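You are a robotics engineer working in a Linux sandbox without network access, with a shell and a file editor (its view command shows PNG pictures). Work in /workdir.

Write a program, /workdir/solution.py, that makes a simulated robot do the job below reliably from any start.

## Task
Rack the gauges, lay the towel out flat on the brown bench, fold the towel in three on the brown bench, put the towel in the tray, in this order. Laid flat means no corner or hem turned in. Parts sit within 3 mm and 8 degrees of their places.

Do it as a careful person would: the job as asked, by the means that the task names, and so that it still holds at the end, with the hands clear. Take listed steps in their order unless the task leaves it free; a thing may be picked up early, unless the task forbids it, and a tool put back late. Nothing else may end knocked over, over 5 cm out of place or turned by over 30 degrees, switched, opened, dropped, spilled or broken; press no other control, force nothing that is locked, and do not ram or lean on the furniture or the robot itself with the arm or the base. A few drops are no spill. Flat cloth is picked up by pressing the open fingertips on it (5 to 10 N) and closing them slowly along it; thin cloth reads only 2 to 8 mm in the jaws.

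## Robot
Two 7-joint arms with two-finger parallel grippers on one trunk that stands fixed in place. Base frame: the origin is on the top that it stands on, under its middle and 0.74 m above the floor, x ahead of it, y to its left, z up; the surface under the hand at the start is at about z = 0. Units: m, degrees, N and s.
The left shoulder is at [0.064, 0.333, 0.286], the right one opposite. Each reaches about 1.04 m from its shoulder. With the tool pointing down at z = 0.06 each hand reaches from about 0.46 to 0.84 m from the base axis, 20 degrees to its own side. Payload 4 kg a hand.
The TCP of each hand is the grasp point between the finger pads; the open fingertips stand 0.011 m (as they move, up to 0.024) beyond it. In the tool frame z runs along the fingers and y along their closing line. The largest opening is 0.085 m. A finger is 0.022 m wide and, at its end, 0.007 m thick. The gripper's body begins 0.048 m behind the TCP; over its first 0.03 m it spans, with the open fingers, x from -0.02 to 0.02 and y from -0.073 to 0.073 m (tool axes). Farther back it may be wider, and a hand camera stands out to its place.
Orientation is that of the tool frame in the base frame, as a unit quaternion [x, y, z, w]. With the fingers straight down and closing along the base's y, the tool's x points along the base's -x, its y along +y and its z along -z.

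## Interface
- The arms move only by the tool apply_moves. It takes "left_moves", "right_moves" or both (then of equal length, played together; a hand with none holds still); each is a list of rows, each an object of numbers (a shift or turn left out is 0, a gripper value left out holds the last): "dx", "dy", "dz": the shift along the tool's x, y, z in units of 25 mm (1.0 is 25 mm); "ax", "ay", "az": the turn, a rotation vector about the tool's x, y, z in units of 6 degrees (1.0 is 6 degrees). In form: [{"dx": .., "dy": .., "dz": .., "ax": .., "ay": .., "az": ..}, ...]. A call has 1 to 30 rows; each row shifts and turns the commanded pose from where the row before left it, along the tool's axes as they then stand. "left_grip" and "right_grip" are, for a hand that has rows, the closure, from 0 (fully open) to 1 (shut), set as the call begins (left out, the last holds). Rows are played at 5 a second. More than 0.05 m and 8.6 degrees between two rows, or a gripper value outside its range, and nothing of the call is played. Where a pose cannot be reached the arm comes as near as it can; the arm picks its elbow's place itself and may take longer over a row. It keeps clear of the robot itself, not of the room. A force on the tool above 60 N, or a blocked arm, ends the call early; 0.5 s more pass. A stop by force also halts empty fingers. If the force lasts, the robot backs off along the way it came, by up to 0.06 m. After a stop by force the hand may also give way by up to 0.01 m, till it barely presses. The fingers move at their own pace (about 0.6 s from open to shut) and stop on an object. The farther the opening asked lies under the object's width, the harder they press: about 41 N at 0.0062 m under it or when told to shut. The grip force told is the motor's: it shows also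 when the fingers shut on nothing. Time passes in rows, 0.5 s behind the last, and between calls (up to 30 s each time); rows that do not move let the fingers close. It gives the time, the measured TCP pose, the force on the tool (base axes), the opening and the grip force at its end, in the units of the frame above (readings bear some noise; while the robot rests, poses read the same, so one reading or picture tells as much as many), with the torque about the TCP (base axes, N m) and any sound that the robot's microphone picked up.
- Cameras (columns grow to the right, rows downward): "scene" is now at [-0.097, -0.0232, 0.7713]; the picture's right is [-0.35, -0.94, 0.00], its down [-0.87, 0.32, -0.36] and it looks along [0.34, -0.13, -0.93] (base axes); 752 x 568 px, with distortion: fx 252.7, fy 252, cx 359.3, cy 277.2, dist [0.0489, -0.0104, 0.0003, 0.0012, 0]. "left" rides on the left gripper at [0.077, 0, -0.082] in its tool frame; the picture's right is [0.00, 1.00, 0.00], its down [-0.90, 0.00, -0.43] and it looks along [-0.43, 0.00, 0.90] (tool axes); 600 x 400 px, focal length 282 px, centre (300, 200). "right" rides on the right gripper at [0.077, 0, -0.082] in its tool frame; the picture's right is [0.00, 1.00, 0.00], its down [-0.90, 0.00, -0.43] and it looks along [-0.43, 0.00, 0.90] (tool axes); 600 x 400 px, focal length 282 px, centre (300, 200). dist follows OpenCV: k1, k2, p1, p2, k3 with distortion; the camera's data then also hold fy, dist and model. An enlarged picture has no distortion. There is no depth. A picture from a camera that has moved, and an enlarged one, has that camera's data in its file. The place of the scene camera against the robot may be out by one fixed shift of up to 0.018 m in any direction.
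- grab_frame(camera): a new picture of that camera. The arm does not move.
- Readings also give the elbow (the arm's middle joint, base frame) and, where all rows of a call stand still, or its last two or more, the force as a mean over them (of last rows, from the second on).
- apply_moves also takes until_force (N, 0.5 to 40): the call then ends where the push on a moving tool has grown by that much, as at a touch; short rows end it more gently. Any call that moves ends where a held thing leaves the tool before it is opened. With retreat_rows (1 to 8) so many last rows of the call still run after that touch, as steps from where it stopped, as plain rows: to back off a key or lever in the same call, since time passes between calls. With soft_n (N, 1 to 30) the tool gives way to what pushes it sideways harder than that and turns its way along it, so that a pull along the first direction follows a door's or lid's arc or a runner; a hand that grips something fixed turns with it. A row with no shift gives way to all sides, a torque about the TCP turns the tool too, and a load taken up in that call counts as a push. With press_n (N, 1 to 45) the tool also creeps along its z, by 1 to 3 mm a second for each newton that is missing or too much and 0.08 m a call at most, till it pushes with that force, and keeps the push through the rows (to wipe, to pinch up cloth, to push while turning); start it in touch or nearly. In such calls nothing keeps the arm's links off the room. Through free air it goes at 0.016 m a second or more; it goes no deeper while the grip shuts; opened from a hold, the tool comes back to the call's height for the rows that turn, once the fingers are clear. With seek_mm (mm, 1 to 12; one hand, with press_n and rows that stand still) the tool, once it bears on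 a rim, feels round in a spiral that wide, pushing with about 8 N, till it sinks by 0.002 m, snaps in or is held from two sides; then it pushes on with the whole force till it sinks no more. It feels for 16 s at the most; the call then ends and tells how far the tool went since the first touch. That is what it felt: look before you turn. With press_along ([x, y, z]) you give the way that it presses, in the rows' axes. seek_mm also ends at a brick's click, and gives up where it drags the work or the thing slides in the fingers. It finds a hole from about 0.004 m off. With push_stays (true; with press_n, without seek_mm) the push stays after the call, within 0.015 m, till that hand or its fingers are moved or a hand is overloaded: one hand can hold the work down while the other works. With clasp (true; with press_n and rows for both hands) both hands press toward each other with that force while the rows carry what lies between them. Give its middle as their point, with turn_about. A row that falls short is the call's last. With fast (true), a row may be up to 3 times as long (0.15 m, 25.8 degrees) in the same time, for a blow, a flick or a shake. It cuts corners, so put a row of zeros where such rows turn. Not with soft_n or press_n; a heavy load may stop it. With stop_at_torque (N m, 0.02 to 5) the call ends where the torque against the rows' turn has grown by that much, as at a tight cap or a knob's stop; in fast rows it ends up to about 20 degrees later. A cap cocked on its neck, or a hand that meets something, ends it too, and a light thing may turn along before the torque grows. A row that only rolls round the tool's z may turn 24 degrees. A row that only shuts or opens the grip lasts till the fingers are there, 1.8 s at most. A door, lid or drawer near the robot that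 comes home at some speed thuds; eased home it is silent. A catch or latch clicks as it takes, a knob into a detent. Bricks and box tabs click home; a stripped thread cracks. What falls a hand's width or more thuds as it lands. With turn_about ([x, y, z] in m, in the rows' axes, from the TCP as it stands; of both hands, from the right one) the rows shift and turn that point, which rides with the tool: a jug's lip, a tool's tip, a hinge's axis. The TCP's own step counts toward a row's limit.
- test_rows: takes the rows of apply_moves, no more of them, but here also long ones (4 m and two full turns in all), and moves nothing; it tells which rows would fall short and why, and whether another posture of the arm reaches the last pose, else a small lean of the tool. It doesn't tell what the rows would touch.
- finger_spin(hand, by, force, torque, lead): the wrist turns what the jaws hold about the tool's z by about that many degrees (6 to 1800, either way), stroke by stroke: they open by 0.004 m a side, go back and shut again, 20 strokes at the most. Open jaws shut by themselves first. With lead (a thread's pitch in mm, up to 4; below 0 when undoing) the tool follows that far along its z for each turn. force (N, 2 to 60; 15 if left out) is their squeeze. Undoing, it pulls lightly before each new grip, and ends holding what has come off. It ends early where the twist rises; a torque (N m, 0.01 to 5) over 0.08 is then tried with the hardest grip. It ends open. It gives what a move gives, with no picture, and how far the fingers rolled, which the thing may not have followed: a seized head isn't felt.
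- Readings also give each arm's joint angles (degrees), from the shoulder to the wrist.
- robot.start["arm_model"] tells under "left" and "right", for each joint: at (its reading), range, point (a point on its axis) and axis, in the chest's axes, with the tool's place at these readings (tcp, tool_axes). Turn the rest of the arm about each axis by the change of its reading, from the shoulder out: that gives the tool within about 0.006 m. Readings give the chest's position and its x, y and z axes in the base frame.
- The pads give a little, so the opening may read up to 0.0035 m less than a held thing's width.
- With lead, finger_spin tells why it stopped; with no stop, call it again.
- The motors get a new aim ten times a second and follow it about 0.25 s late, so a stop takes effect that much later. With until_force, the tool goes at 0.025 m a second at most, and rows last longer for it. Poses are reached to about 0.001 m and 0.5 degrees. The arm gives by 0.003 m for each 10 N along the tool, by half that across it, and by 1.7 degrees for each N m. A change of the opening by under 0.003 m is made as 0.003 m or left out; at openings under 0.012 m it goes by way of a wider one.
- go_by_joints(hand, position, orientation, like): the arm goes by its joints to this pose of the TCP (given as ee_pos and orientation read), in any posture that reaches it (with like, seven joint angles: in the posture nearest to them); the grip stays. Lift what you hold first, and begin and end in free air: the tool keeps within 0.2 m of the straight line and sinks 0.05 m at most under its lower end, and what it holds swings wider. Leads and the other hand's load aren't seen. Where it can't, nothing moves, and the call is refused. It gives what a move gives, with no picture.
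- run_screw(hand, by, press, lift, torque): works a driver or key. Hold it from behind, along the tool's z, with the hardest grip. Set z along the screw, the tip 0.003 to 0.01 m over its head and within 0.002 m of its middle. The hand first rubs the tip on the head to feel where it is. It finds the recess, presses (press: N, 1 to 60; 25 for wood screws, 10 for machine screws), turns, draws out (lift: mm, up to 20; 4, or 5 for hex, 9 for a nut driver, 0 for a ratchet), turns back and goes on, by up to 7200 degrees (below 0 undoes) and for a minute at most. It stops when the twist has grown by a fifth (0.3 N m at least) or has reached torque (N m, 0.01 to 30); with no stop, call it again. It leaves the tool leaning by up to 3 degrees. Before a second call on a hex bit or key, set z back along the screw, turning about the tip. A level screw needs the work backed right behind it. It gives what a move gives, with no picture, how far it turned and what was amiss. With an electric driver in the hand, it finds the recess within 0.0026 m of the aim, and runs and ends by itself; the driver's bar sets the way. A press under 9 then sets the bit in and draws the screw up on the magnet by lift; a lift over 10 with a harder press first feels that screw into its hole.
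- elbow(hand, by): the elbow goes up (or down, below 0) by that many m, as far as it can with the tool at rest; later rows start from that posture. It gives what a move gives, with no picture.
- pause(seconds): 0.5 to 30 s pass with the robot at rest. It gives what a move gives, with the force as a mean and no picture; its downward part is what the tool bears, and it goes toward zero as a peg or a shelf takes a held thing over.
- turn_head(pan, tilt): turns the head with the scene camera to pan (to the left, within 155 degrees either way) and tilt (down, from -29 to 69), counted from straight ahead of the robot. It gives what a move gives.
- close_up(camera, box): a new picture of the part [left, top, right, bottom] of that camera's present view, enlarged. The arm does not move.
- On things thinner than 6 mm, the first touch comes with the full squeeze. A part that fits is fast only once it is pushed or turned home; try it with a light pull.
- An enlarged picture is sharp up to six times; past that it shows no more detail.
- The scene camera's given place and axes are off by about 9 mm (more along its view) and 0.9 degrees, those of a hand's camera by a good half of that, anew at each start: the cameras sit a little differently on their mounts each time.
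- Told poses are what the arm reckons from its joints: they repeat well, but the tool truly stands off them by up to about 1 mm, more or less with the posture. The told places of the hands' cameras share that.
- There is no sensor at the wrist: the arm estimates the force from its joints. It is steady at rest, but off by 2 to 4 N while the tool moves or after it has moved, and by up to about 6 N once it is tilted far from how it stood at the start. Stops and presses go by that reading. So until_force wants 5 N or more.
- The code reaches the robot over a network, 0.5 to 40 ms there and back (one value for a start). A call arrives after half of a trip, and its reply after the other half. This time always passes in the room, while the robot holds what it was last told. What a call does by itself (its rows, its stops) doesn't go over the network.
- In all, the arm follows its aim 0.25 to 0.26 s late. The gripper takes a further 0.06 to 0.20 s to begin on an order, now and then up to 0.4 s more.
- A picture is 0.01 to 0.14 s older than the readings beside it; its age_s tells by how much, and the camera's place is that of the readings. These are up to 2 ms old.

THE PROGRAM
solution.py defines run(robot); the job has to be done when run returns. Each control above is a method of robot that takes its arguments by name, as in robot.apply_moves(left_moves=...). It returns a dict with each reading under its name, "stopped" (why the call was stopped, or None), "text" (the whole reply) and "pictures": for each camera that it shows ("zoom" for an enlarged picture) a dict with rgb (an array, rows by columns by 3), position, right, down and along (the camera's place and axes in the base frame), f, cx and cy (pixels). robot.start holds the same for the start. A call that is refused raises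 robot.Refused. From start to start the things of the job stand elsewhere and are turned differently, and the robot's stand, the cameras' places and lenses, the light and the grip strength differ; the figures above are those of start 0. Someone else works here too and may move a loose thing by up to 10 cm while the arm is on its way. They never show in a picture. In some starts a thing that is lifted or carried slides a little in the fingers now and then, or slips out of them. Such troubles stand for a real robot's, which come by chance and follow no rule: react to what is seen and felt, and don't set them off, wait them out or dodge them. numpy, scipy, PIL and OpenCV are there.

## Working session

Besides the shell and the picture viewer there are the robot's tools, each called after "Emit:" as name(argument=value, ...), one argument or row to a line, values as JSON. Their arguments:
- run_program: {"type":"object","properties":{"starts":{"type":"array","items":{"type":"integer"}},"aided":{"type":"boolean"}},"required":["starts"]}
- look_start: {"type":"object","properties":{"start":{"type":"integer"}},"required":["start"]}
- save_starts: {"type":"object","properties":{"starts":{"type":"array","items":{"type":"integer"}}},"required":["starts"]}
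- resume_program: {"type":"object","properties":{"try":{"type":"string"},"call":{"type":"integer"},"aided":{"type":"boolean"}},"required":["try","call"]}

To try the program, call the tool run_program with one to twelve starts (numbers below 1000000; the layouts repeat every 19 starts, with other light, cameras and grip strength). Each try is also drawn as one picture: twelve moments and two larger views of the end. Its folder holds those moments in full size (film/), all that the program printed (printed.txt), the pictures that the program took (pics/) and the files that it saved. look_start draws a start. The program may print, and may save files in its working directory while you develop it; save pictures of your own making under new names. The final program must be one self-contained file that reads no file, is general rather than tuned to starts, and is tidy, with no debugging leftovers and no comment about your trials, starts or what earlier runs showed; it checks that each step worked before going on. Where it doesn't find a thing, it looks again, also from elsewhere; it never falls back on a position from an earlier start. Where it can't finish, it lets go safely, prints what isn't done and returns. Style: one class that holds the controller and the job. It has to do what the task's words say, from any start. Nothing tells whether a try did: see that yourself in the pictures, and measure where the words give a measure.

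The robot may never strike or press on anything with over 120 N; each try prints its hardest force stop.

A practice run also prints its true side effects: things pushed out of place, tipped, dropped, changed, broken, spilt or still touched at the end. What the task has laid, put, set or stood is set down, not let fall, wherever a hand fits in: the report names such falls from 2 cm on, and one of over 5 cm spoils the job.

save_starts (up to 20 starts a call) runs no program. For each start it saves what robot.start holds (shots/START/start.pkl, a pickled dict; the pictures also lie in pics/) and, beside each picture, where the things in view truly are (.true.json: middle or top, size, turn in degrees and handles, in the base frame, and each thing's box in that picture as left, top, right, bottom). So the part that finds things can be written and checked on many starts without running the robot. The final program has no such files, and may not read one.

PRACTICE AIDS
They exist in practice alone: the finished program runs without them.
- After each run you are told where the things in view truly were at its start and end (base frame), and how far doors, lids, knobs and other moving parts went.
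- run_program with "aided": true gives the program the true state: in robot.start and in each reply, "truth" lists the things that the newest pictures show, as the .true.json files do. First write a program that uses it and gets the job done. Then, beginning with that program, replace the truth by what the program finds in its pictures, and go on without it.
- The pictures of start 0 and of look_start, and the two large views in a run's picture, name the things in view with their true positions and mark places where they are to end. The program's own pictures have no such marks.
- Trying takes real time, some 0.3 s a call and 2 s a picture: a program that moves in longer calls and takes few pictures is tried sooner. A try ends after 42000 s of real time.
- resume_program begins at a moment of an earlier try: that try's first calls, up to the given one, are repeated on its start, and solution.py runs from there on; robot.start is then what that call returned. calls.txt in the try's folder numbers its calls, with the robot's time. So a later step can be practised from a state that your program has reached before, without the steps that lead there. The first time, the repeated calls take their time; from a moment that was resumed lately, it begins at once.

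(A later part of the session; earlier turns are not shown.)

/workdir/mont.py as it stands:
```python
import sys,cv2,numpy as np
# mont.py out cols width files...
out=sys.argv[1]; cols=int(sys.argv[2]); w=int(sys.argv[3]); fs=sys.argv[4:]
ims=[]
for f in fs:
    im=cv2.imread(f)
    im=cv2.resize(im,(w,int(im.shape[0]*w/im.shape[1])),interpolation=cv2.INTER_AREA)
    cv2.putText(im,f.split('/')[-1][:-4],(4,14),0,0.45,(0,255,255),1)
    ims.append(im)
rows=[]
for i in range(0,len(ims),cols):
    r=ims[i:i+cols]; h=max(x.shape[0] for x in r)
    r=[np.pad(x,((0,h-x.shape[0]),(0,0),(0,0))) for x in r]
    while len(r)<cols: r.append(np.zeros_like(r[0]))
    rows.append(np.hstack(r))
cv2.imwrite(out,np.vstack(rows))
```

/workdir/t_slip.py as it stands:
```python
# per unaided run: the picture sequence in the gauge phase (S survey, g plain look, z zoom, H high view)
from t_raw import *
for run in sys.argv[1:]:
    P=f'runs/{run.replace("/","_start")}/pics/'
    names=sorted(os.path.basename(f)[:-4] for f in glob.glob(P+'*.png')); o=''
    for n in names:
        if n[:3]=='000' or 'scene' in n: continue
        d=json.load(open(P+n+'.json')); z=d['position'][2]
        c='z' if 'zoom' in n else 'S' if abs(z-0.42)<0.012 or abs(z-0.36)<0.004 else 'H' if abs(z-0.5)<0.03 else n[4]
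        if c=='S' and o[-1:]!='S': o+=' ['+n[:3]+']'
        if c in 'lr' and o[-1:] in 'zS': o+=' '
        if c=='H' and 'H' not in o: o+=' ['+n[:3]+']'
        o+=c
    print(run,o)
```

Emit:
run_program(
  starts=[224,225,226,227,228,229,230,231,232,233,234,235],
)

```text
start 224: the program ran to its end; ended at 584 s after 291 calls; force stops 0; side effects: none; picture: runs/018_start224/film.png
truly, at the start (base frame, m): red plug gauge middle [0.308, -0.12, 0.03], turned 48.0 degrees; green plug gauge middle [0.289, -0.277, 0.03], turned -129.0 degrees; blue plug gauge middle [0.392, -0.001, 0.03], turned -22.0 degrees; white plug gauge middle [0.418, -0.242, 0.03], turned 157.0 degrees; orange plug gauge middle [0.423, -0.058, 0.03], turned 137.0 degrees; black plug gauge middle [0.36, -0.128, 0.03], turned -157.0 degrees; towel middle [0.328, 0.138, 0.02], its own corners [[0.361, 0.034, 0.003], [0.279, 0.124, 0.003], [0.294, 0.122, 0.041], [0.483, 0.257, 0.003]], 32% lying open; brown bench top [0.145, 0.18, 0.0], turned 90.0 degrees; blue tray middle [0.191, 0.586, 0.018], turned 100.0 degrees
truly, at the end (base frame, m): red plug gauge middle [0.234, -0.303, 0.036], turned 48.0 degrees; green plug gauge middle [0.234, -0.26, 0.036], turned -122.0 degrees; blue plug gauge middle [0.234, -0.216, 0.036], turned -22.0 degrees; white plug gauge middle [0.235, -0.17, 0.036], turned 157.0 degrees; orange plug gauge middle [0.235, -0.124, 0.036], turned 100.0 degrees; black plug gauge middle [0.235, -0.073, 0.036], turned 166.0 degrees; towel middle [0.188, 0.599, 0.014], its own corners [[0.312, 0.675, 0.017], [0.04, 0.624, 0.018], [0.069, 0.499, 0.011], [0.33, 0.542, 0.021]], 36% lying open; brown bench top [0.145, 0.18, 0.0], turned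 90.0 degrees; tray top [0.189, 0.592, 0.004], turned 99.0 degrees; blue tray middle [0.189, 0.592, 0.018], turned 99.0 degrees
Done.

start 225: the program ran to its end; ended at 635 s after 313 calls; force stops 0; side effects: none; picture: runs/018_start225/film.png
truly, at the start (base frame, m): red plug gauge middle [0.147, 0.111, 0.03], turned 6.0 degrees; green plug gauge middle [0.157, 0.07, 0.03], turned 26.0 degrees; blue plug gauge middle [0.111, 0.167, 0.03], turned -157.0 degrees; white plug gauge middle [0.135, -0.07, 0.03], turned 100.0 degrees; orange plug gauge middle [0.043, 0.185, 0.03], turned -7.0 degrees; black plug gauge middle [0.188, -0.158, 0.03], turned 57.0 degrees; towel middle [0.24, -0.32, 0.02], its own corners [[0.182, -0.248, 0.003], [0.269, -0.302, 0.003], [0.283, -0.29, 0.064], [0.163, -0.456, 0.005]], 29% lying open; brown bench top [0.305, -0.28, 0.0], turned -90.0 degrees; blue tray middle [0.162, -0.574, 0.018], turned -109.0 degrees
truly, at the end (base frame, m): red plug gauge middle [0.215, 0.203, 0.036], turned -16.0 degrees; green plug gauge middle [0.215, 0.161, 0.036], turned 18.0 degrees; blue plug gauge middle [0.214, 0.116, 0.036], turned 158.0 degrees; white plug gauge middle [0.215, 0.071, 0.036], turned 170.0 degrees; orange plug gauge middle [0.215, 0.024, 0.036], turned -21.0 degrees; black plug gauge middle [0.214, -0.026, 0.036], turned 79.0 degrees; towel middle [0.167, -0.577, 0.014], its own corners [[0.318, -0.565, 0.037], [0.063, -0.468, 0.029], [0.018, -0.59, 0.016], [0.281, -0.675, 0.018]], 34% lying open; brown bench top [0.305, -0.28, 0.0], turned -90.0 degrees; tray top [0.162, -0.578, 0.004], turned -109.0 degrees; blue tray middle [0.162, -0.578, 0.018], turned -109.0 degrees
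Done.

start 226: the program ran to its end; ended at 653 s after 317 calls; force stops 0; side effects: none; picture: runs/018_start226/film.png
truly, at the start (base frame, m): red plug gauge middle [0.36, -0.235, 0.03], turned -120.0 degrees; green plug gauge middle [0.285, -0.272, 0.03], turned 146.0 degrees; blue plug gauge middle [0.436, -0.223, 0.03], turned 68.0 degrees; white plug gauge middle [0.367, -0.11, 0.03], turned -94.0 degrees; orange plug gauge middle [0.413, -0.289, 0.03], turned 91.0 degrees; black plug gauge middle [0.297, -0.378, 0.03], turned 65.0 degrees; towel middle [0.245, 0.239, 0.018], its own corners [[0.275, 0.134, 0.003], [0.2, 0.225, 0.003], [0.195, 0.241, 0.021], [0.403, 0.344, 0.003]], 33% lying open; brown bench top [0.145, 0.18, 0.0], turned 90.0 degrees; tray top [0.256, 0.587, 0.004], turned 93.0 degrees; blue tray middle [0.256, 0.587, 0.018], turned 93.0 degrees
truly, at the end (base frame, m): red plug gauge middle [0.235, -0.302, 0.036], turned -127.0 degrees; green plug gauge middle [0.235, -0.26, 0.036], turned 161.0 degrees; blue plug gauge middle [0.234, -0.217, 0.036], turned 128.0 degrees; white plug gauge middle [0.235, -0.171, 0.036], turned -132.0 degrees; orange plug gauge middle [0.234, -0.124, 0.036], turned 84.0 degrees; black plug gauge middle [0.235, -0.074, 0.036], turned 50.0 degrees; towel middle [0.257, 0.599, 0.015], its own corners [[0.136, 0.656, 0.018], [0.39, 0.651, 0.007], [0.4, 0.539, 0.007], [0.137, 0.515, 0.009]], 34% lying open; brown bench top [0.145, 0.18, 0.0], turned 90.0 degrees; tray top [0.256, 0.587, 0.004], turned 93.0 degrees; blue tray middle [0.256, 0.587, 0.018], turned 93.0 degrees
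Done.

start 227: the program ran to its end; ended at 570 s after 275 calls; force stops 0; side effects: none; picture: runs/018_start227/film.png
truly, at the start (base frame, m): red plug gauge middle [0.423, -0.31, 0.03], turned 166.0 degrees; green plug gauge middle [0.401, -0.131, 0.03], turned -20.0 degrees; blue plug gauge middle [0.35, -0.234, 0.03], turned -47.0 degrees; white plug gauge middle [0.422, -0.074, 0.03], turned 120.0 degrees; orange plug gauge middle [0.408, -0.214, 0.03], turned 26.0 degrees; black plug gauge middle [0.333, -0.076, 0.03], turned 82.0 degrees; towel middle [0.269, 0.126, 0.021], its own corners [[0.257, 0.029, 0.003], [0.202, 0.128, 0.004], [0.205, 0.133, 0.056], [0.436, 0.205, 0.003]], 29% lying open; brown bench top [0.145, 0.13, 0.0], turned 90.0 degrees
truly, at the end (base frame, m): red plug gauge middle [0.235, -0.353, 0.036], turned 54.0 degrees; green plug gauge middle [0.235, -0.311, 0.036], turned -20.0 degrees; blue plug gauge middle [0.235, -0.267, 0.036], turned -84.0 degrees; white plug gauge middle [0.235, -0.221, 0.036], turned 75.0 degrees; orange plug gauge middle [0.234, -0.174, 0.036], turned 11.0 degrees; black plug gauge middle [0.234, -0.123, 0.036], turned 82.0 degrees; towel middle [0.221, 0.554, 0.016], its own corners [[0.358, 0.616, 0.016], [0.081, 0.609, 0.018], [0.087, 0.487, 0.037], [0.357, 0.494, 0.042]], 33% lying open; brown bench top [0.145, 0.13, 0.0], turned 90.0 degrees; tray top [0.222, 0.568, 0.004], turned 93.0 degrees; blue tray middle [0.222, 0.568, 0.018], turned 93.0 degrees
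Done.

start 228: the program ran to its end; ended at 743 s after 351 calls; force stops 0; side effects: none; picture: runs/018_start228/film.png
truly, at the start (base frame, m): red plug gauge middle [0.379, -0.543, 0.03], turned -62.0 degrees; green plug gauge middle [0.334, -0.491, 0.03], turned -141.0 degrees; blue plug gauge middle [0.299, -0.358, 0.03], turned 44.0 degrees; white plug gauge middle [0.323, -0.287, 0.03], turned -49.0 degrees; orange plug gauge middle [0.435, -0.533, 0.03], turned 52.0 degrees; black plug gauge middle [0.397, -0.422, 0.03], turned -169.0 degrees; towel middle [0.264, -0.088, 0.023], its own corners [[0.289, -0.18, 0.003], [0.206, -0.097, 0.003], [0.208, -0.097, 0.058], [0.407, 0.0, 0.049]], 27% lying open; brown bench top [0.145, -0.17, 0.0], turned 90.0 degrees; tray top [0.262, 0.112, 0.004], turned 82.0 degrees; blue tray middle [0.262, 0.112, 0.018], turned 82.0 degrees
truly, at the end (base frame, m): red plug gauge middle [0.235, -0.653, 0.036], turned 94.0 degrees; green plug gauge middle [0.234, -0.609, 0.036], turned 166.0 degrees; blue plug gauge middle [0.235, -0.566, 0.036], turned 51.0 degrees; white plug gauge middle [0.235, -0.52, 0.036], turned -42.0 degrees; orange plug gauge middle [0.234, -0.475, 0.036], turned 51.0 degrees; black plug gauge middle [0.235, -0.424, 0.036], turned 132.0 degrees; towel middle [0.261, 0.122, 0.013], its own corners [[0.401, 0.161, 0.014], [0.129, 0.193, 0.018], [0.116, 0.067, 0.021], [0.382, 0.034, 0.027]], 35% lying open; brown bench top [0.145, -0.17, 0.0], turned 90.0 degrees; tray top [0.261, 0.116, 0.004], turned 82.0 degrees; blue tray middle [0.261, 0.116, 0.018], turned 82.0 degrees
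Done.

start 229: the program ran to its end; ended at 603 s after 300 calls; force stops 0; side effects: none; picture: runs/018_start229/film.png
truly, at the start (base frame, m): red plug gauge middle [0.412, -0.246, 0.03], turned -120.0 degrees; green plug gauge middle [0.349, -0.336, 0.03], turned 67.0 degrees; blue plug gauge middle [0.318, -0.104, 0.03], turned -162.0 degrees; white plug gauge middle [0.472, -0.171, 0.03], turned -97.0 degrees; orange plug gauge middle [0.434, -0.394, 0.03], turned -122.0 degrees; black plug gauge middle [0.46, -0.009, 0.03], turned -155.0 degrees; towel middle [0.335, 0.159, 0.019], its own corners [[0.37, 0.056, 0.003], [0.289, 0.147, 0.003], [0.303, 0.153, 0.061], [0.491, 0.269, 0.005]], 33% lying open; brown bench top [0.145, 0.13, 0.0], turned 90.0 degrees
truly, at the end (base frame, m): red plug gauge middle [0.235, -0.352, 0.036], turned -113.0 degrees; green plug gauge middle [0.235, -0.31, 0.036], turned 75.0 degrees; blue plug gauge middle [0.236, -0.266, 0.036], turned 146.0 degrees; white plug gauge middle [0.235, -0.22, 0.036], turned -113.0 degrees; orange plug gauge middle [0.234, -0.174, 0.036], turned -40.0 degrees; black plug gauge middle [0.234, -0.123, 0.036], turned -169.0 degrees; towel middle [0.189, 0.548, 0.014], its own corners [[0.038, 0.496, 0.017], [0.307, 0.445, 0.03], [0.327, 0.583, 0.018], [0.056, 0.624, 0.017]], 37% lying open; brown bench top [0.145, 0.13, 0.0], turned 90.0 degrees; tray top [0.193, 0.553, 0.004], turned 81.0 degrees; blue tray middle [0.193, 0.553, 0.018], turned 81.0 degrees
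Done.

start 230: the program ran to its end; ended at 611 s after 284 calls; force stops 0; side effects: none; picture: runs/018_start230/film.png
truly, at the start (base frame, m): red plug gauge middle [0.306, -0.296, 0.03], turned 114.0 degrees; green plug gauge middle [0.39, -0.269, 0.03], turned 24.0 degrees; blue plug gauge middle [0.31, -0.245, 0.03], turned 163.0 degrees; white plug gauge middle [0.259, -0.009, 0.03], turned 86.0 degrees; orange plug gauge middle [0.361, -0.389, 0.03], turned 6.0 degrees; black plug gauge middle [0.394, -0.109, 0.03], turned 164.0 degrees; towel middle [0.219, 0.104, 0.019], its own corners [[0.246, 0.004, 0.003], [0.176, 0.091, 0.003], [0.189, 0.087, 0.054], [0.367, 0.226, 0.003]], 32% lying open; brown bench top [0.145, 0.13, 0.0], turned 90.0 degrees
truly, at the end (base frame, m): red plug gauge middle [0.235, -0.354, 0.036], turned 106.0 degrees; green plug gauge middle [0.235, -0.31, 0.036], turned 47.0 degrees; blue plug gauge middle [0.234, -0.266, 0.036], turned 173.0 degrees; white plug gauge middle [0.235, -0.221, 0.036], turned 94.0 degrees; orange plug gauge middle [0.235, -0.174, 0.036], turned 43.0 degrees; black plug gauge middle [0.235, -0.123, 0.036], turned 142.0 degrees; towel middle [0.207, 0.569, 0.014], its own corners [[0.325, 0.66, 0.019], [0.06, 0.587, 0.018], [0.093, 0.462, 0.024], [0.347, 0.541, 0.034]], 34% lying open; brown bench top [0.145, 0.13, 0.0], turned 90.0 degrees; tray top [0.205, 0.57, 0.004], turned 109.0 degrees; blue tray middle [0.205, 0.57, 0.018], turned 109.0 degrees
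Done.

start 231: the program ran to its end; ended at 631 s after 299 calls; force stops 0; side effects: none; picture: runs/018_start231/film.png
truly, at the start (base frame, m): red plug gauge middle [0.315, -0.075, 0.03], turned -103.0 degrees; green plug gauge middle [0.367, 0.001, 0.03], turned 33.0 degrees; blue plug gauge middle [0.247, 0.044, 0.03], turned 140.0 degrees; white plug gauge middle [0.307, 0.065, 0.03], turned -152.0 degrees; orange plug gauge middle [0.388, -0.117, 0.03], turned 157.0 degrees; black plug gauge middle [0.4, -0.369, 0.03], turned -117.0 degrees; towel middle [0.286, 0.169, 0.02], its own corners [[0.308, 0.087, 0.009], [0.26, 0.127, 0.003], [0.209, 0.314, 0.003], [0.434, 0.261, 0.004]], 36% lying open; brown bench top [0.145, 0.18, 0.0], turned 90.0 degrees; blue tray middle [0.168, 0.566, 0.018], turned 81.0 degrees
truly, at the end (base frame, m): red plug gauge middle [0.234, -0.303, 0.036], turned -103.0 degrees; green plug gauge middle [0.235, -0.259, 0.036], turned -27.0 degrees; blue plug gauge middle [0.235, -0.215, 0.036], turned 169.0 degrees; white plug gauge middle [0.235, -0.171, 0.036], turned 171.0 degrees; orange plug gauge middle [0.235, -0.124, 0.036], turned 134.0 degrees; black plug gauge middle [0.234, -0.074, 0.036], turned -58.0 degrees; towel middle [0.165, 0.559, 0.015], its own corners [[0.305, 0.601, 0.016], [0.036, 0.633, 0.013], [0.023, 0.508, 0.028], [0.293, 0.481, 0.033]], 33% lying open; brown bench top [0.145, 0.18, 0.0], turned 90.0 degrees; tray top [0.171, 0.572, 0.004], turned 82.0 degrees; blue tray middle [0.171, 0.572, 0.018], turned 82.0 degrees
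Done.

start 232: the program ran to its end; ended at 521 s after 269 calls; force stops 0; side effects: none; picture: runs/018_start232/film.png
truly, at the start (base frame, m): red plug gauge middle [0.165, -0.365, 0.03], turned -111.0 degrees; green plug gauge middle [0.375, -0.267, 0.03], turned -114.0 degrees; blue plug gauge middle [0.363, -0.104, 0.03], turned 67.0 degrees; white plug gauge middle [0.33, -0.297, 0.03], turned 87.0 degrees; orange plug gauge middle [0.431, -0.286, 0.03], turned -158.0 degrees; black plug gauge middle [0.372, -0.013, 0.03], turned -163.0 degrees; towel middle [0.243, 0.138, 0.023], its own corners [[0.219, 0.039, 0.008], [0.18, 0.145, 0.004], [0.177, 0.156, 0.033], [0.419, 0.21, 0.003]], 29% lying open; brown bench top [0.145, 0.13, 0.0], turned 90.0 degrees; tray top [0.27, 0.564, 0.004], turned 103.0 degrees
truly, at the end (base frame, m): red plug gauge middle [0.235, -0.353, 0.036], turned -112.0 degrees; green plug gauge middle [0.235, -0.311, 0.036], turned -99.0 degrees; blue plug gauge middle [0.235, -0.266, 0.036], turned 82.0 degrees; white plug gauge middle [0.235, -0.222, 0.036], turned 102.0 degrees; orange plug gauge middle [0.234, -0.174, 0.036], turned -166.0 degrees; black plug gauge middle [0.235, -0.122, 0.036], turned 174.0 degrees; towel middle [0.268, 0.559, 0.016], its own corners [[0.394, 0.636, 0.016], [0.123, 0.578, 0.016], [0.15, 0.459, 0.012], [0.408, 0.532, 0.044]], 33% lying open; brown bench top [0.145, 0.13, 0.0], turned 90.0 degrees; tray top [0.269, 0.567, 0.004], turned 103.0 degrees; blue tray middle [0.269, 0.567, 0.018], turned 103.0 degrees
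Done.

start 233: the program ran to its end; ended at 674 s after 315 calls; force stops 0; side effects: none; picture: runs/018_start233/film.png
truly, at the start (base frame, m): red plug gauge middle [0.339, -0.075, 0.03], turned -78.0 degrees; green plug gauge middle [0.286, -0.317, 0.03], turned -69.0 degrees; blue plug gauge middle [0.288, -0.036, 0.03], turned 52.0 degrees; white plug gauge middle [0.346, -0.027, 0.03], turned -160.0 degrees; orange plug gauge middle [0.433, -0.265, 0.03], turned -81.0 degrees; black plug gauge middle [0.374, -0.198, 0.03], turned -27.0 degrees; towel middle [0.282, 0.107, 0.022], its own corners [[0.322, 0.021, 0.003], [0.255, 0.09, 0.003], [0.264, 0.104, 0.065], [0.405, 0.258, 0.005]], 31% lying open; brown bench top [0.145, 0.13, 0.0], turned 90.0 degrees
truly, at the end (base frame, m): red plug gauge middle [0.235, -0.354, 0.036], turned -53.0 degrees; green plug gauge middle [0.234, -0.31, 0.036], turned -84.0 degrees; blue plug gauge middle [0.235, -0.266, 0.036], turned 0.0 degrees; white plug gauge middle [0.235, -0.221, 0.036], turned 155.0 degrees; orange plug gauge middle [0.235, -0.175, 0.036], turned -35.0 degrees; black plug gauge middle [0.235, -0.124, 0.036], turned -53.0 degrees; towel middle [0.166, 0.555, 0.015], its own corners [[0.016, 0.572, 0.012], [0.282, 0.642, 0.015], [0.317, 0.517, 0.032], [0.051, 0.459, 0.027]], 35% lying open; brown bench top [0.145, 0.13, 0.0], turned 90.0 degrees; tray top [0.163, 0.567, 0.004], turned 103.0 degrees; blue tray middle [0.163, 0.567, 0.018], turned 103.0 degrees
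Done.

start 234: the program ran to its end; ended at 640 s after 310 calls; force stops 0; side effects: none; picture: runs/018_start234/film.png
truly, at the start (base frame, m): red plug gauge middle [0.412, -0.355, 0.03], turned -138.0 degrees; green plug gauge middle [0.47, -0.438, 0.03], turned 152.0 degrees; blue plug gauge middle [0.374, -0.414, 0.03], turned -121.0 degrees; white plug gauge middle [0.314, -0.38, 0.03], turned 136.0 degrees; orange plug gauge middle [0.395, -0.69, 0.03], turned -115.0 degrees; black plug gauge middle [0.349, -0.508, 0.03], turned 91.0 degrees; towel middle [0.275, -0.1, 0.021], its own corners [[0.28, -0.195, 0.003], [0.222, -0.099, 0.003], [0.221, -0.089, 0.058], [0.447, -0.033, 0.003]], 29% lying open; brown bench top [0.145, -0.17, 0.0], turned 90.0 degrees; tray top [0.284, 0.092, 0.004], turned 87.0 degrees; blue tray middle [0.284, 0.092, 0.018], turned 87.0 degrees
truly, at the end (base frame, m): red plug gauge middle [0.235, -0.653, 0.036], turned 162.0 degrees; green plug gauge middle [0.235, -0.61, 0.036], turned 92.0 degrees; blue plug gauge middle [0.235, -0.566, 0.036], turned 179.0 degrees; white plug gauge middle [0.235, -0.521, 0.036], turned 144.0 degrees; orange plug gauge middle [0.234, -0.473, 0.036], turned -55.0 degrees; black plug gauge middle [0.235, -0.424, 0.036], turned 54.0 degrees; towel middle [0.283, 0.081, 0.016], its own corners [[0.427, 0.122, 0.014], [0.154, 0.148, 0.014], [0.143, 0.034, 0.035], [0.416, 0.022, 0.044]], 32% lying open; brown bench top [0.145, -0.17, 0.0], turned 90.0 degrees; tray top [0.283, 0.089, 0.004], turned 87.0 degrees; blue tray middle [0.283, 0.089, 0.018], turned 87.0 degrees
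Done.

start 235: the program ran to its end; ended at 752 s after 356 calls; force stops 0; side effects: none; picture: runs/018_start235/film.png
truly, at the start (base frame, m): red plug gauge middle [0.322, -0.44, 0.03], turned -61.0 degrees; green plug gauge middle [0.322, -0.376, 0.03], turned -121.0 degrees; blue plug gauge middle [0.334, -0.627, 0.03], turned 147.0 degrees; white plug gauge middle [0.41, -0.337, 0.03], turned -157.0 degrees; orange plug gauge middle [0.372, -0.573, 0.03], turned -94.0 degrees; black plug gauge middle [0.323, -0.318, 0.03], turned 48.0 degrees; towel middle [0.218, -0.158, 0.023], its own corners [[0.213, -0.253, 0.003], [0.165, -0.151, 0.003], [0.15, -0.147, 0.045], [0.406, -0.094, 0.003]], 29% lying open; brown bench top [0.145, -0.17, 0.0], turned 90.0 degrees; tray top [0.297, 0.148, 0.004], turned 92.0 degrees; blue tray middle [0.297, 0.148, 0.018], turned 92.0 degrees
truly, at the end (base frame, m): red plug gauge middle [0.235, -0.653, 0.036], turned -121.0 degrees; green plug gauge middle [0.235, -0.609, 0.036], turned -111.0 degrees; blue plug gauge middle [0.234, -0.566, 0.036], turned 125.0 degrees; white plug gauge middle [0.234, -0.52, 0.036], turned -149.0 degrees; orange plug gauge middle [0.234, -0.474, 0.036], turned -132.0 degrees; black plug gauge middle [0.234, -0.423, 0.036], turned 41.0 degrees; towel middle [0.297, 0.147, 0.014], its own corners [[0.438, 0.199, 0.015], [0.163, 0.181, 0.013], [0.163, 0.058, 0.024], [0.431, 0.067, 0.024]], 38% lying open; brown bench top [0.145, -0.17, 0.0], turned 90.0 degrees; tray top [0.299, 0.152, 0.004], turned 92.0 degrees; blue tray middle [0.299, 0.152, 0.018], turned 92.0 degrees
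Done.
```

```bash
cd /workdir; cmp solution.py runs/018_start224/solution.py && cmp solution.py runs/017_start212/solution.py && echo same; python3 t_un.py 330 3 018/224 018/225 018/226 018/227 018/228 018/229; cp v/sheet.png v/a.png; python3 t_un.py 330 3 018/230 018/231 018/232 018/233 018/234 018/235; cp v/sheet.png v/b.png; python3 -c "
import cv2,numpy as np
cv2.imwrite('v/s018a.png',np.hstack([cv2.imread('v/a.png'),cv2.imread('v/b.png')]))"; python3 t_flat.py $(for s in $(seq 224 235); do echo 018/$s; done); cp v/sheet.png v/s018f.png; python3 t_slip.py $(for s in $(seq 224 235); do echo 018/$s; done)
```

```text
same
018/224  lrlrlr [017]SSSSSSS lzzz lzzz lzzz lzzz rzzz lzzz [152]HrlHHlrHHlrHHlrHrlHHlHrlHHHlH
018/225  lrlrlr [017]SSSSSSS rzzz lzzz rzzz lz lz lz lz lrz rz rzzz rzzz [200]HrlHHrlHHlrHrlHHrHrlHHHrH
018/226  lrlrlr [017]SSSSSSS lzzz lzzz rzzz rzzz lzzz rzzz [155]HrlHrlHlrHHHlrHlrHrlHHlHlHlHlHlHlHHH
018/227  lrlrlr [017]SSSSSSS lzzz rzzz lzzz lzzz lzzz lzzz [151]HlrHrlHHlrHrlHHlHrlHHHlH
018/228  lrlrlr [017]SSSSSSS rzzz rz rz rzzz rzzz rzzz rzzz rz [153]SSSSS rzzz [187]HlHHrlHrlHHlrHHHHrlHHlrHHrlHHHrH
018/229  lrlrlr [017]SSSSSSS rzzz lzzz lzzz lzzz rzzz lz l [148]SSSSS lzzz [182]HrlHrlHHlrHrlHHlHrlHHHlH
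018/230  lrlrlr [017]SSSSSSS lzzz lzzz lzzz lzzz rzzz lzzz [157]HlHrlHlrHHlrHrlHHlHrlHHHlH
018/231  lrlrlr [017]SSSSSSS lzzz lzzz rz rz rzzz lzzz lzzz lzzz [169]HlHHrlHlrHHlrHrlHHlHrlHHHlH
018/232  lrlrlr [017]SSSSSSS lzzz lzzz lzzz lzzz rzzz lzzz [153]HlrHrlHlrHrlHHlHrlHHHlH
018/233  lrlrlr [017]SSSSSSS lzzz lzzz lzzz lzzz lzzz lzzz [151]HrlHlrHrlHHlrHHlrHrlHHlHrlHHHlH
018/234  lrlrlr [017]SSSSSSS rzzz rzzz rzzz rzzz rzzz rzzz [149]HlHHlrHHHHHrlHrlHHrlHHrlHHrlHHHrH
018/235  lrlrlr [017]SSSSSSS rzzz rzzz rzzz rzzzz rzzz rzzz [155]HrHHrlHHrlHHlrHHrlHHrlHHrlHrlHHrlHHHrH
```

View /workdir/v/s018a.png

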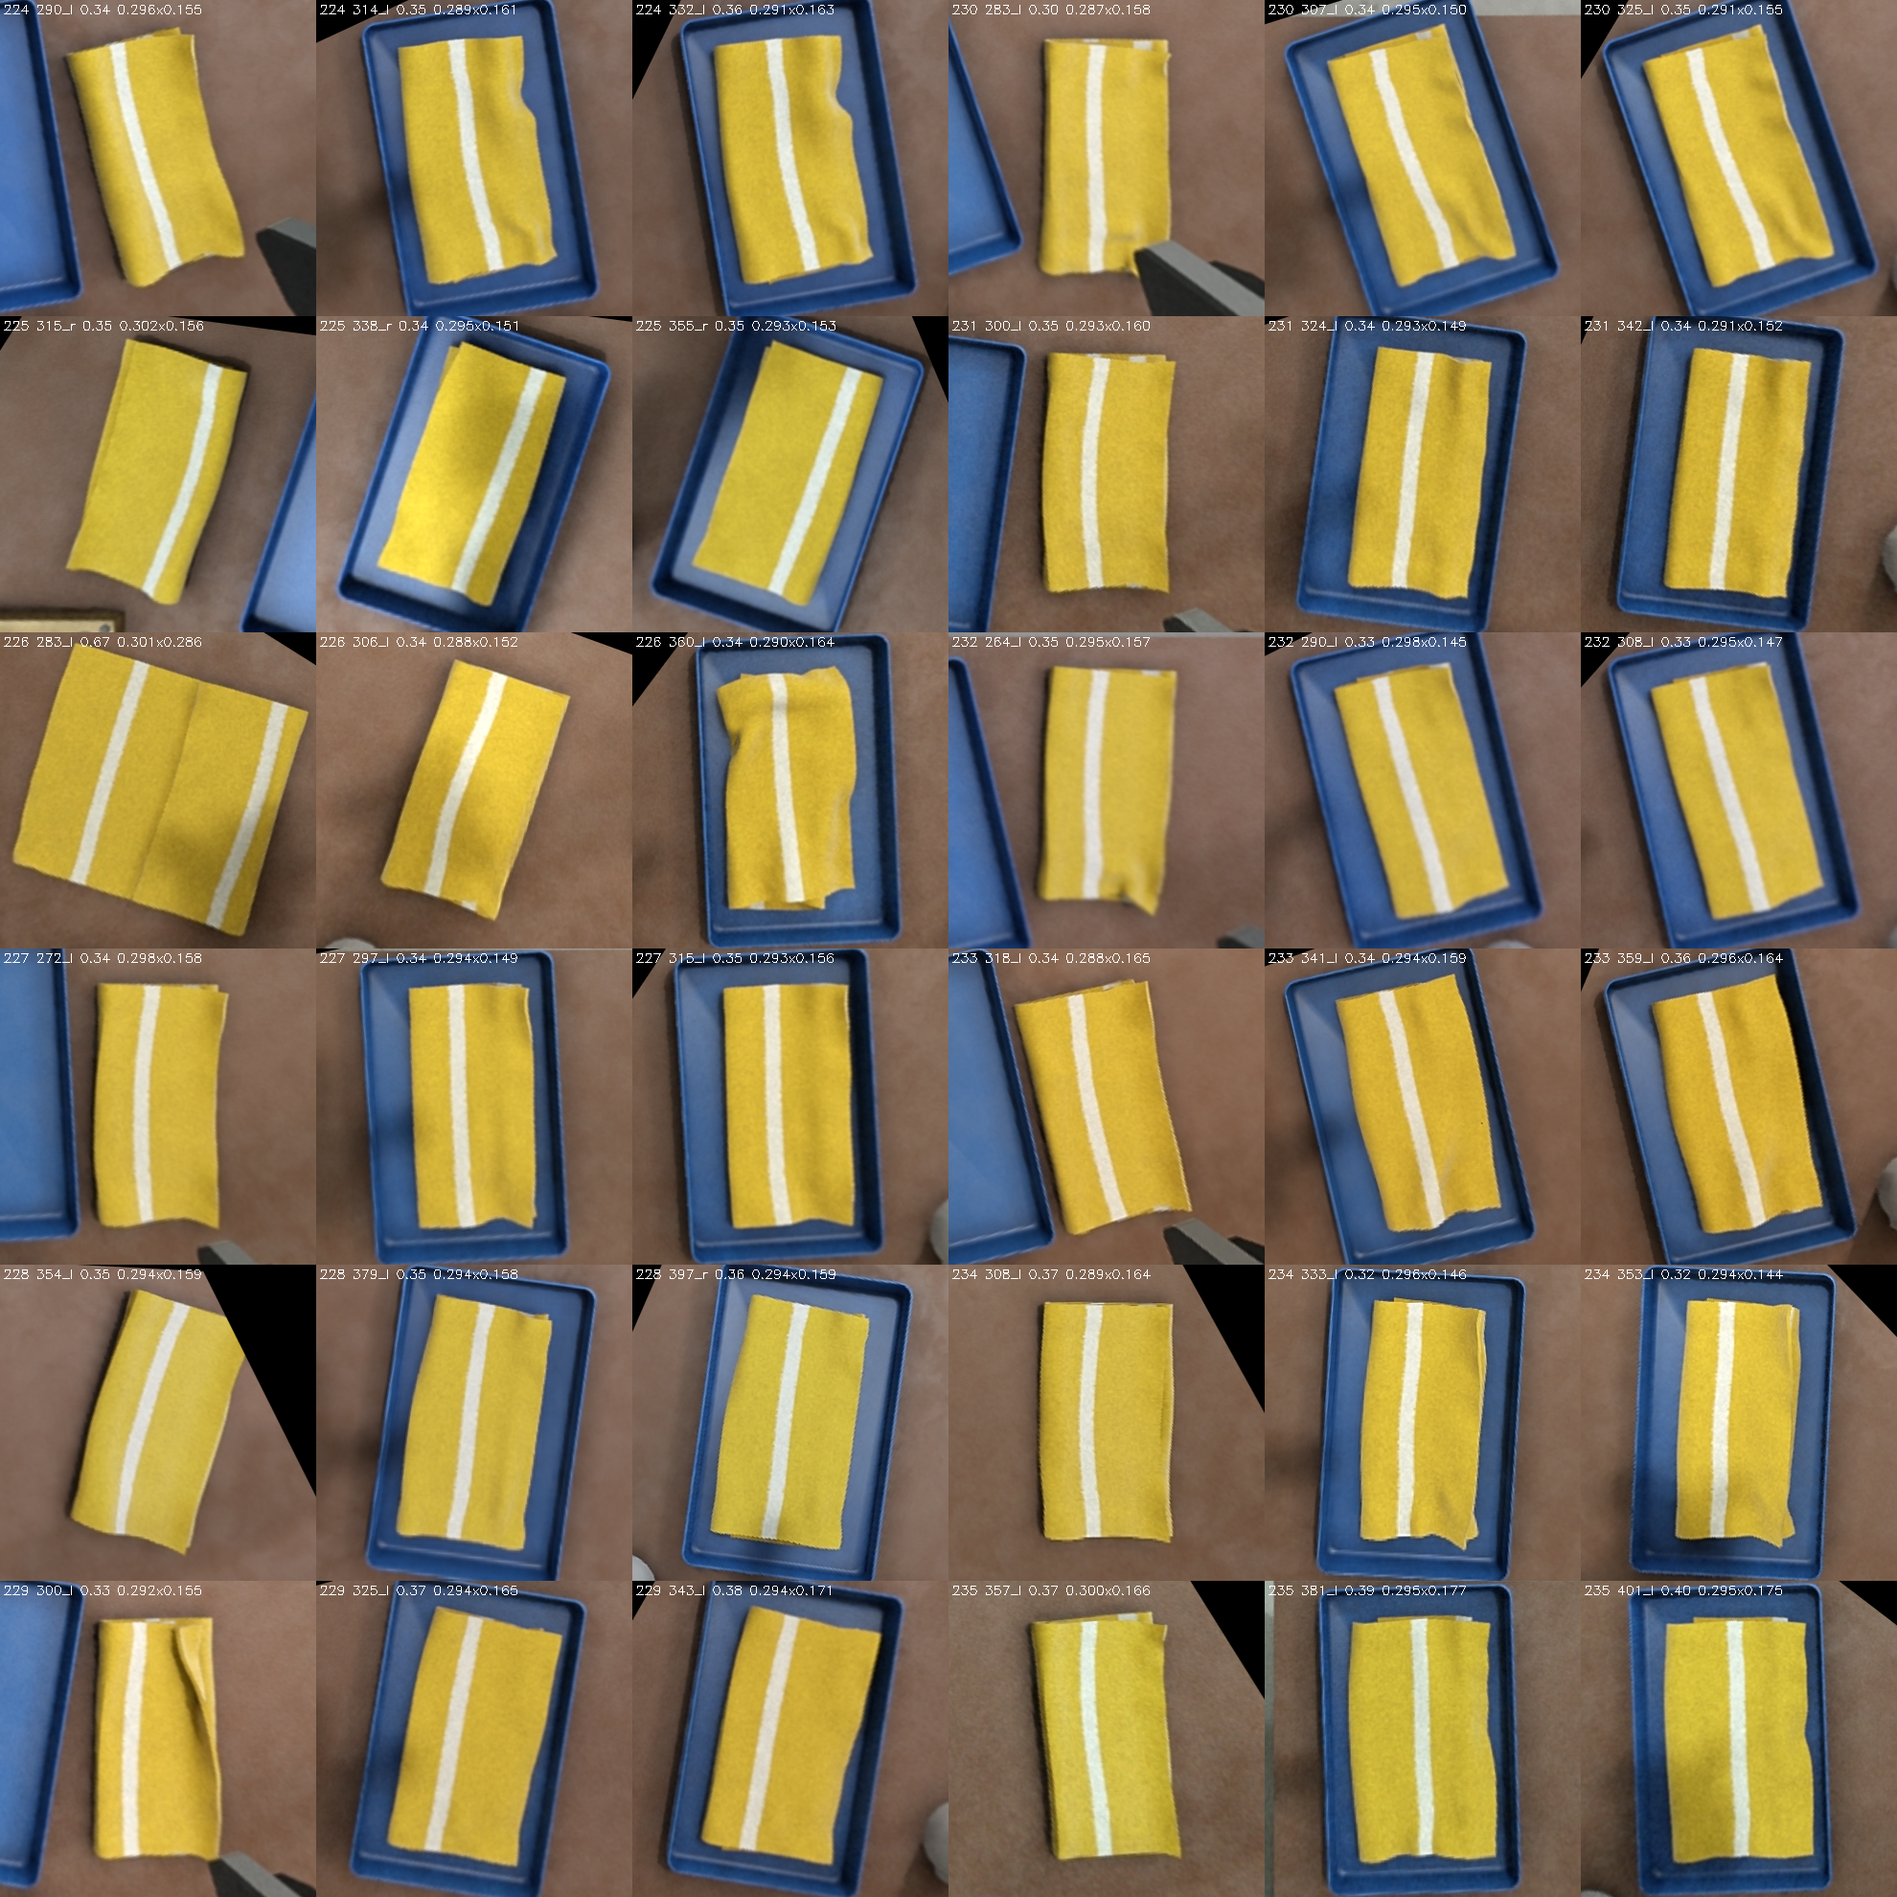

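View /workdir/v/s018f.png

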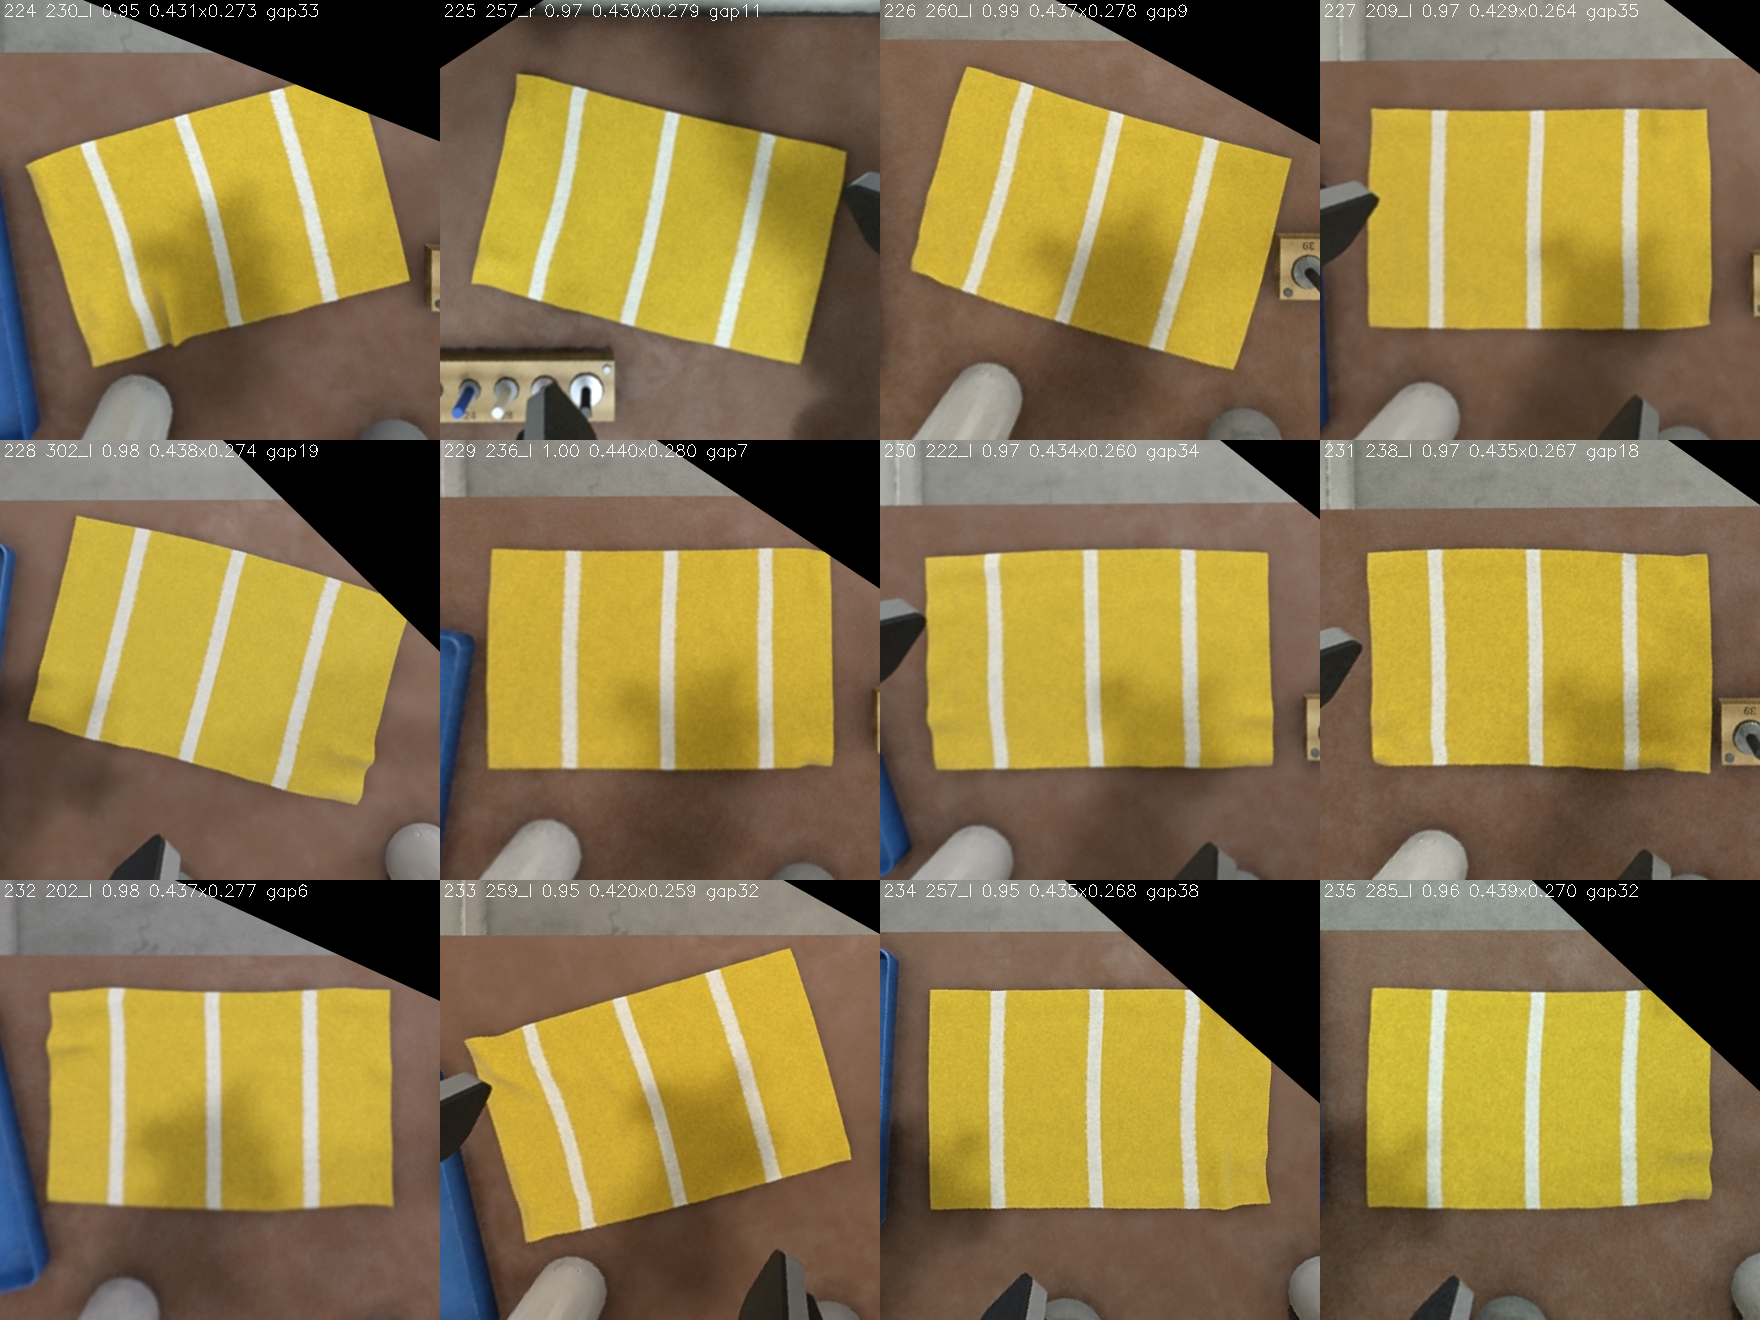

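```bash
cd /workdir; pk(){ ls runs/$1/pics/*.png | awk -F/ -v a=$2 -v b=$3 '{n=substr($4,1,3)+0; if(n>=a && n<=b) print}'; }; python3 mont.py v/a.png 6 300 $(pk 018_start226 300 365); tail -n +245 runs/018_start226/calls.txt | awk '{printf "%s:%s:%s  ", $1,$2,substr($4,1,5)} NR%8==0{print ""}'; python3 mont.py v/b.png 7 260 $(pk 018_start225 84 175) $(pk 018_start228 48 80) $(pk 018_start228 138 176) $(pk 018_start229 128 170)
```

```text
245:494.6:go_by  246:495.6:apply  247:495.6:grab_  248:495.8:grab_  249:497.8:apply  250:500.1:apply  251:502.3:apply  252:508.4:apply  
253:509.9:apply  254:513.0:apply  255:514.5:apply  256:515.8:apply  257:516.9:apply  258:521.4:go_by  259:525.3:go_by  260:528.8:go_by  
261:529.9:apply  262:529.9:grab_  263:534.2:go_by  264:534.2:grab_  265:552.0:go_by  266:553.3:apply  267:554.5:apply  268:554.5:grab_  
269:558.1:go_by  270:559.2:apply  271:559.3:grab_  272:563.3:go_by  273:564.4:apply  274:564.5:grab_  275:568.0:go_by  276:569.2:apply  
277:569.2:grab_  278:573.1:go_by  279:574.3:apply  280:574.3:grab_  281:577.9:go_by  282:579.1:apply  283:579.1:grab_  284:583.3:go_by  
285:584.8:apply  286:584.9:grab_  287:588.5:go_by  288:590.2:apply  289:590.3:grab_  290:594.3:go_by  291:595.6:apply  292:595.7:grab_  
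293:599.3:go_by  294:600.4:apply  295:600.5:grab_  296:606.5:go_by  297:607.5:apply  298:608.6:apply  299:608.6:grab_  300:609.9:apply  
301:612.0:apply  302:614.6:apply  303:615.5:apply  304:622.0:apply  305:623.1:apply  306:629.6:apply  307:632.3:apply  308:633.6:apply  
309:635.3:apply  310:638.4:go_by  311:639.6:apply  312:639.6:grab_  313:639.8:grab_  314:646.3:go_by  315:646.4:grab_  316:652.0:go_by  
317:653.1:apply  
```

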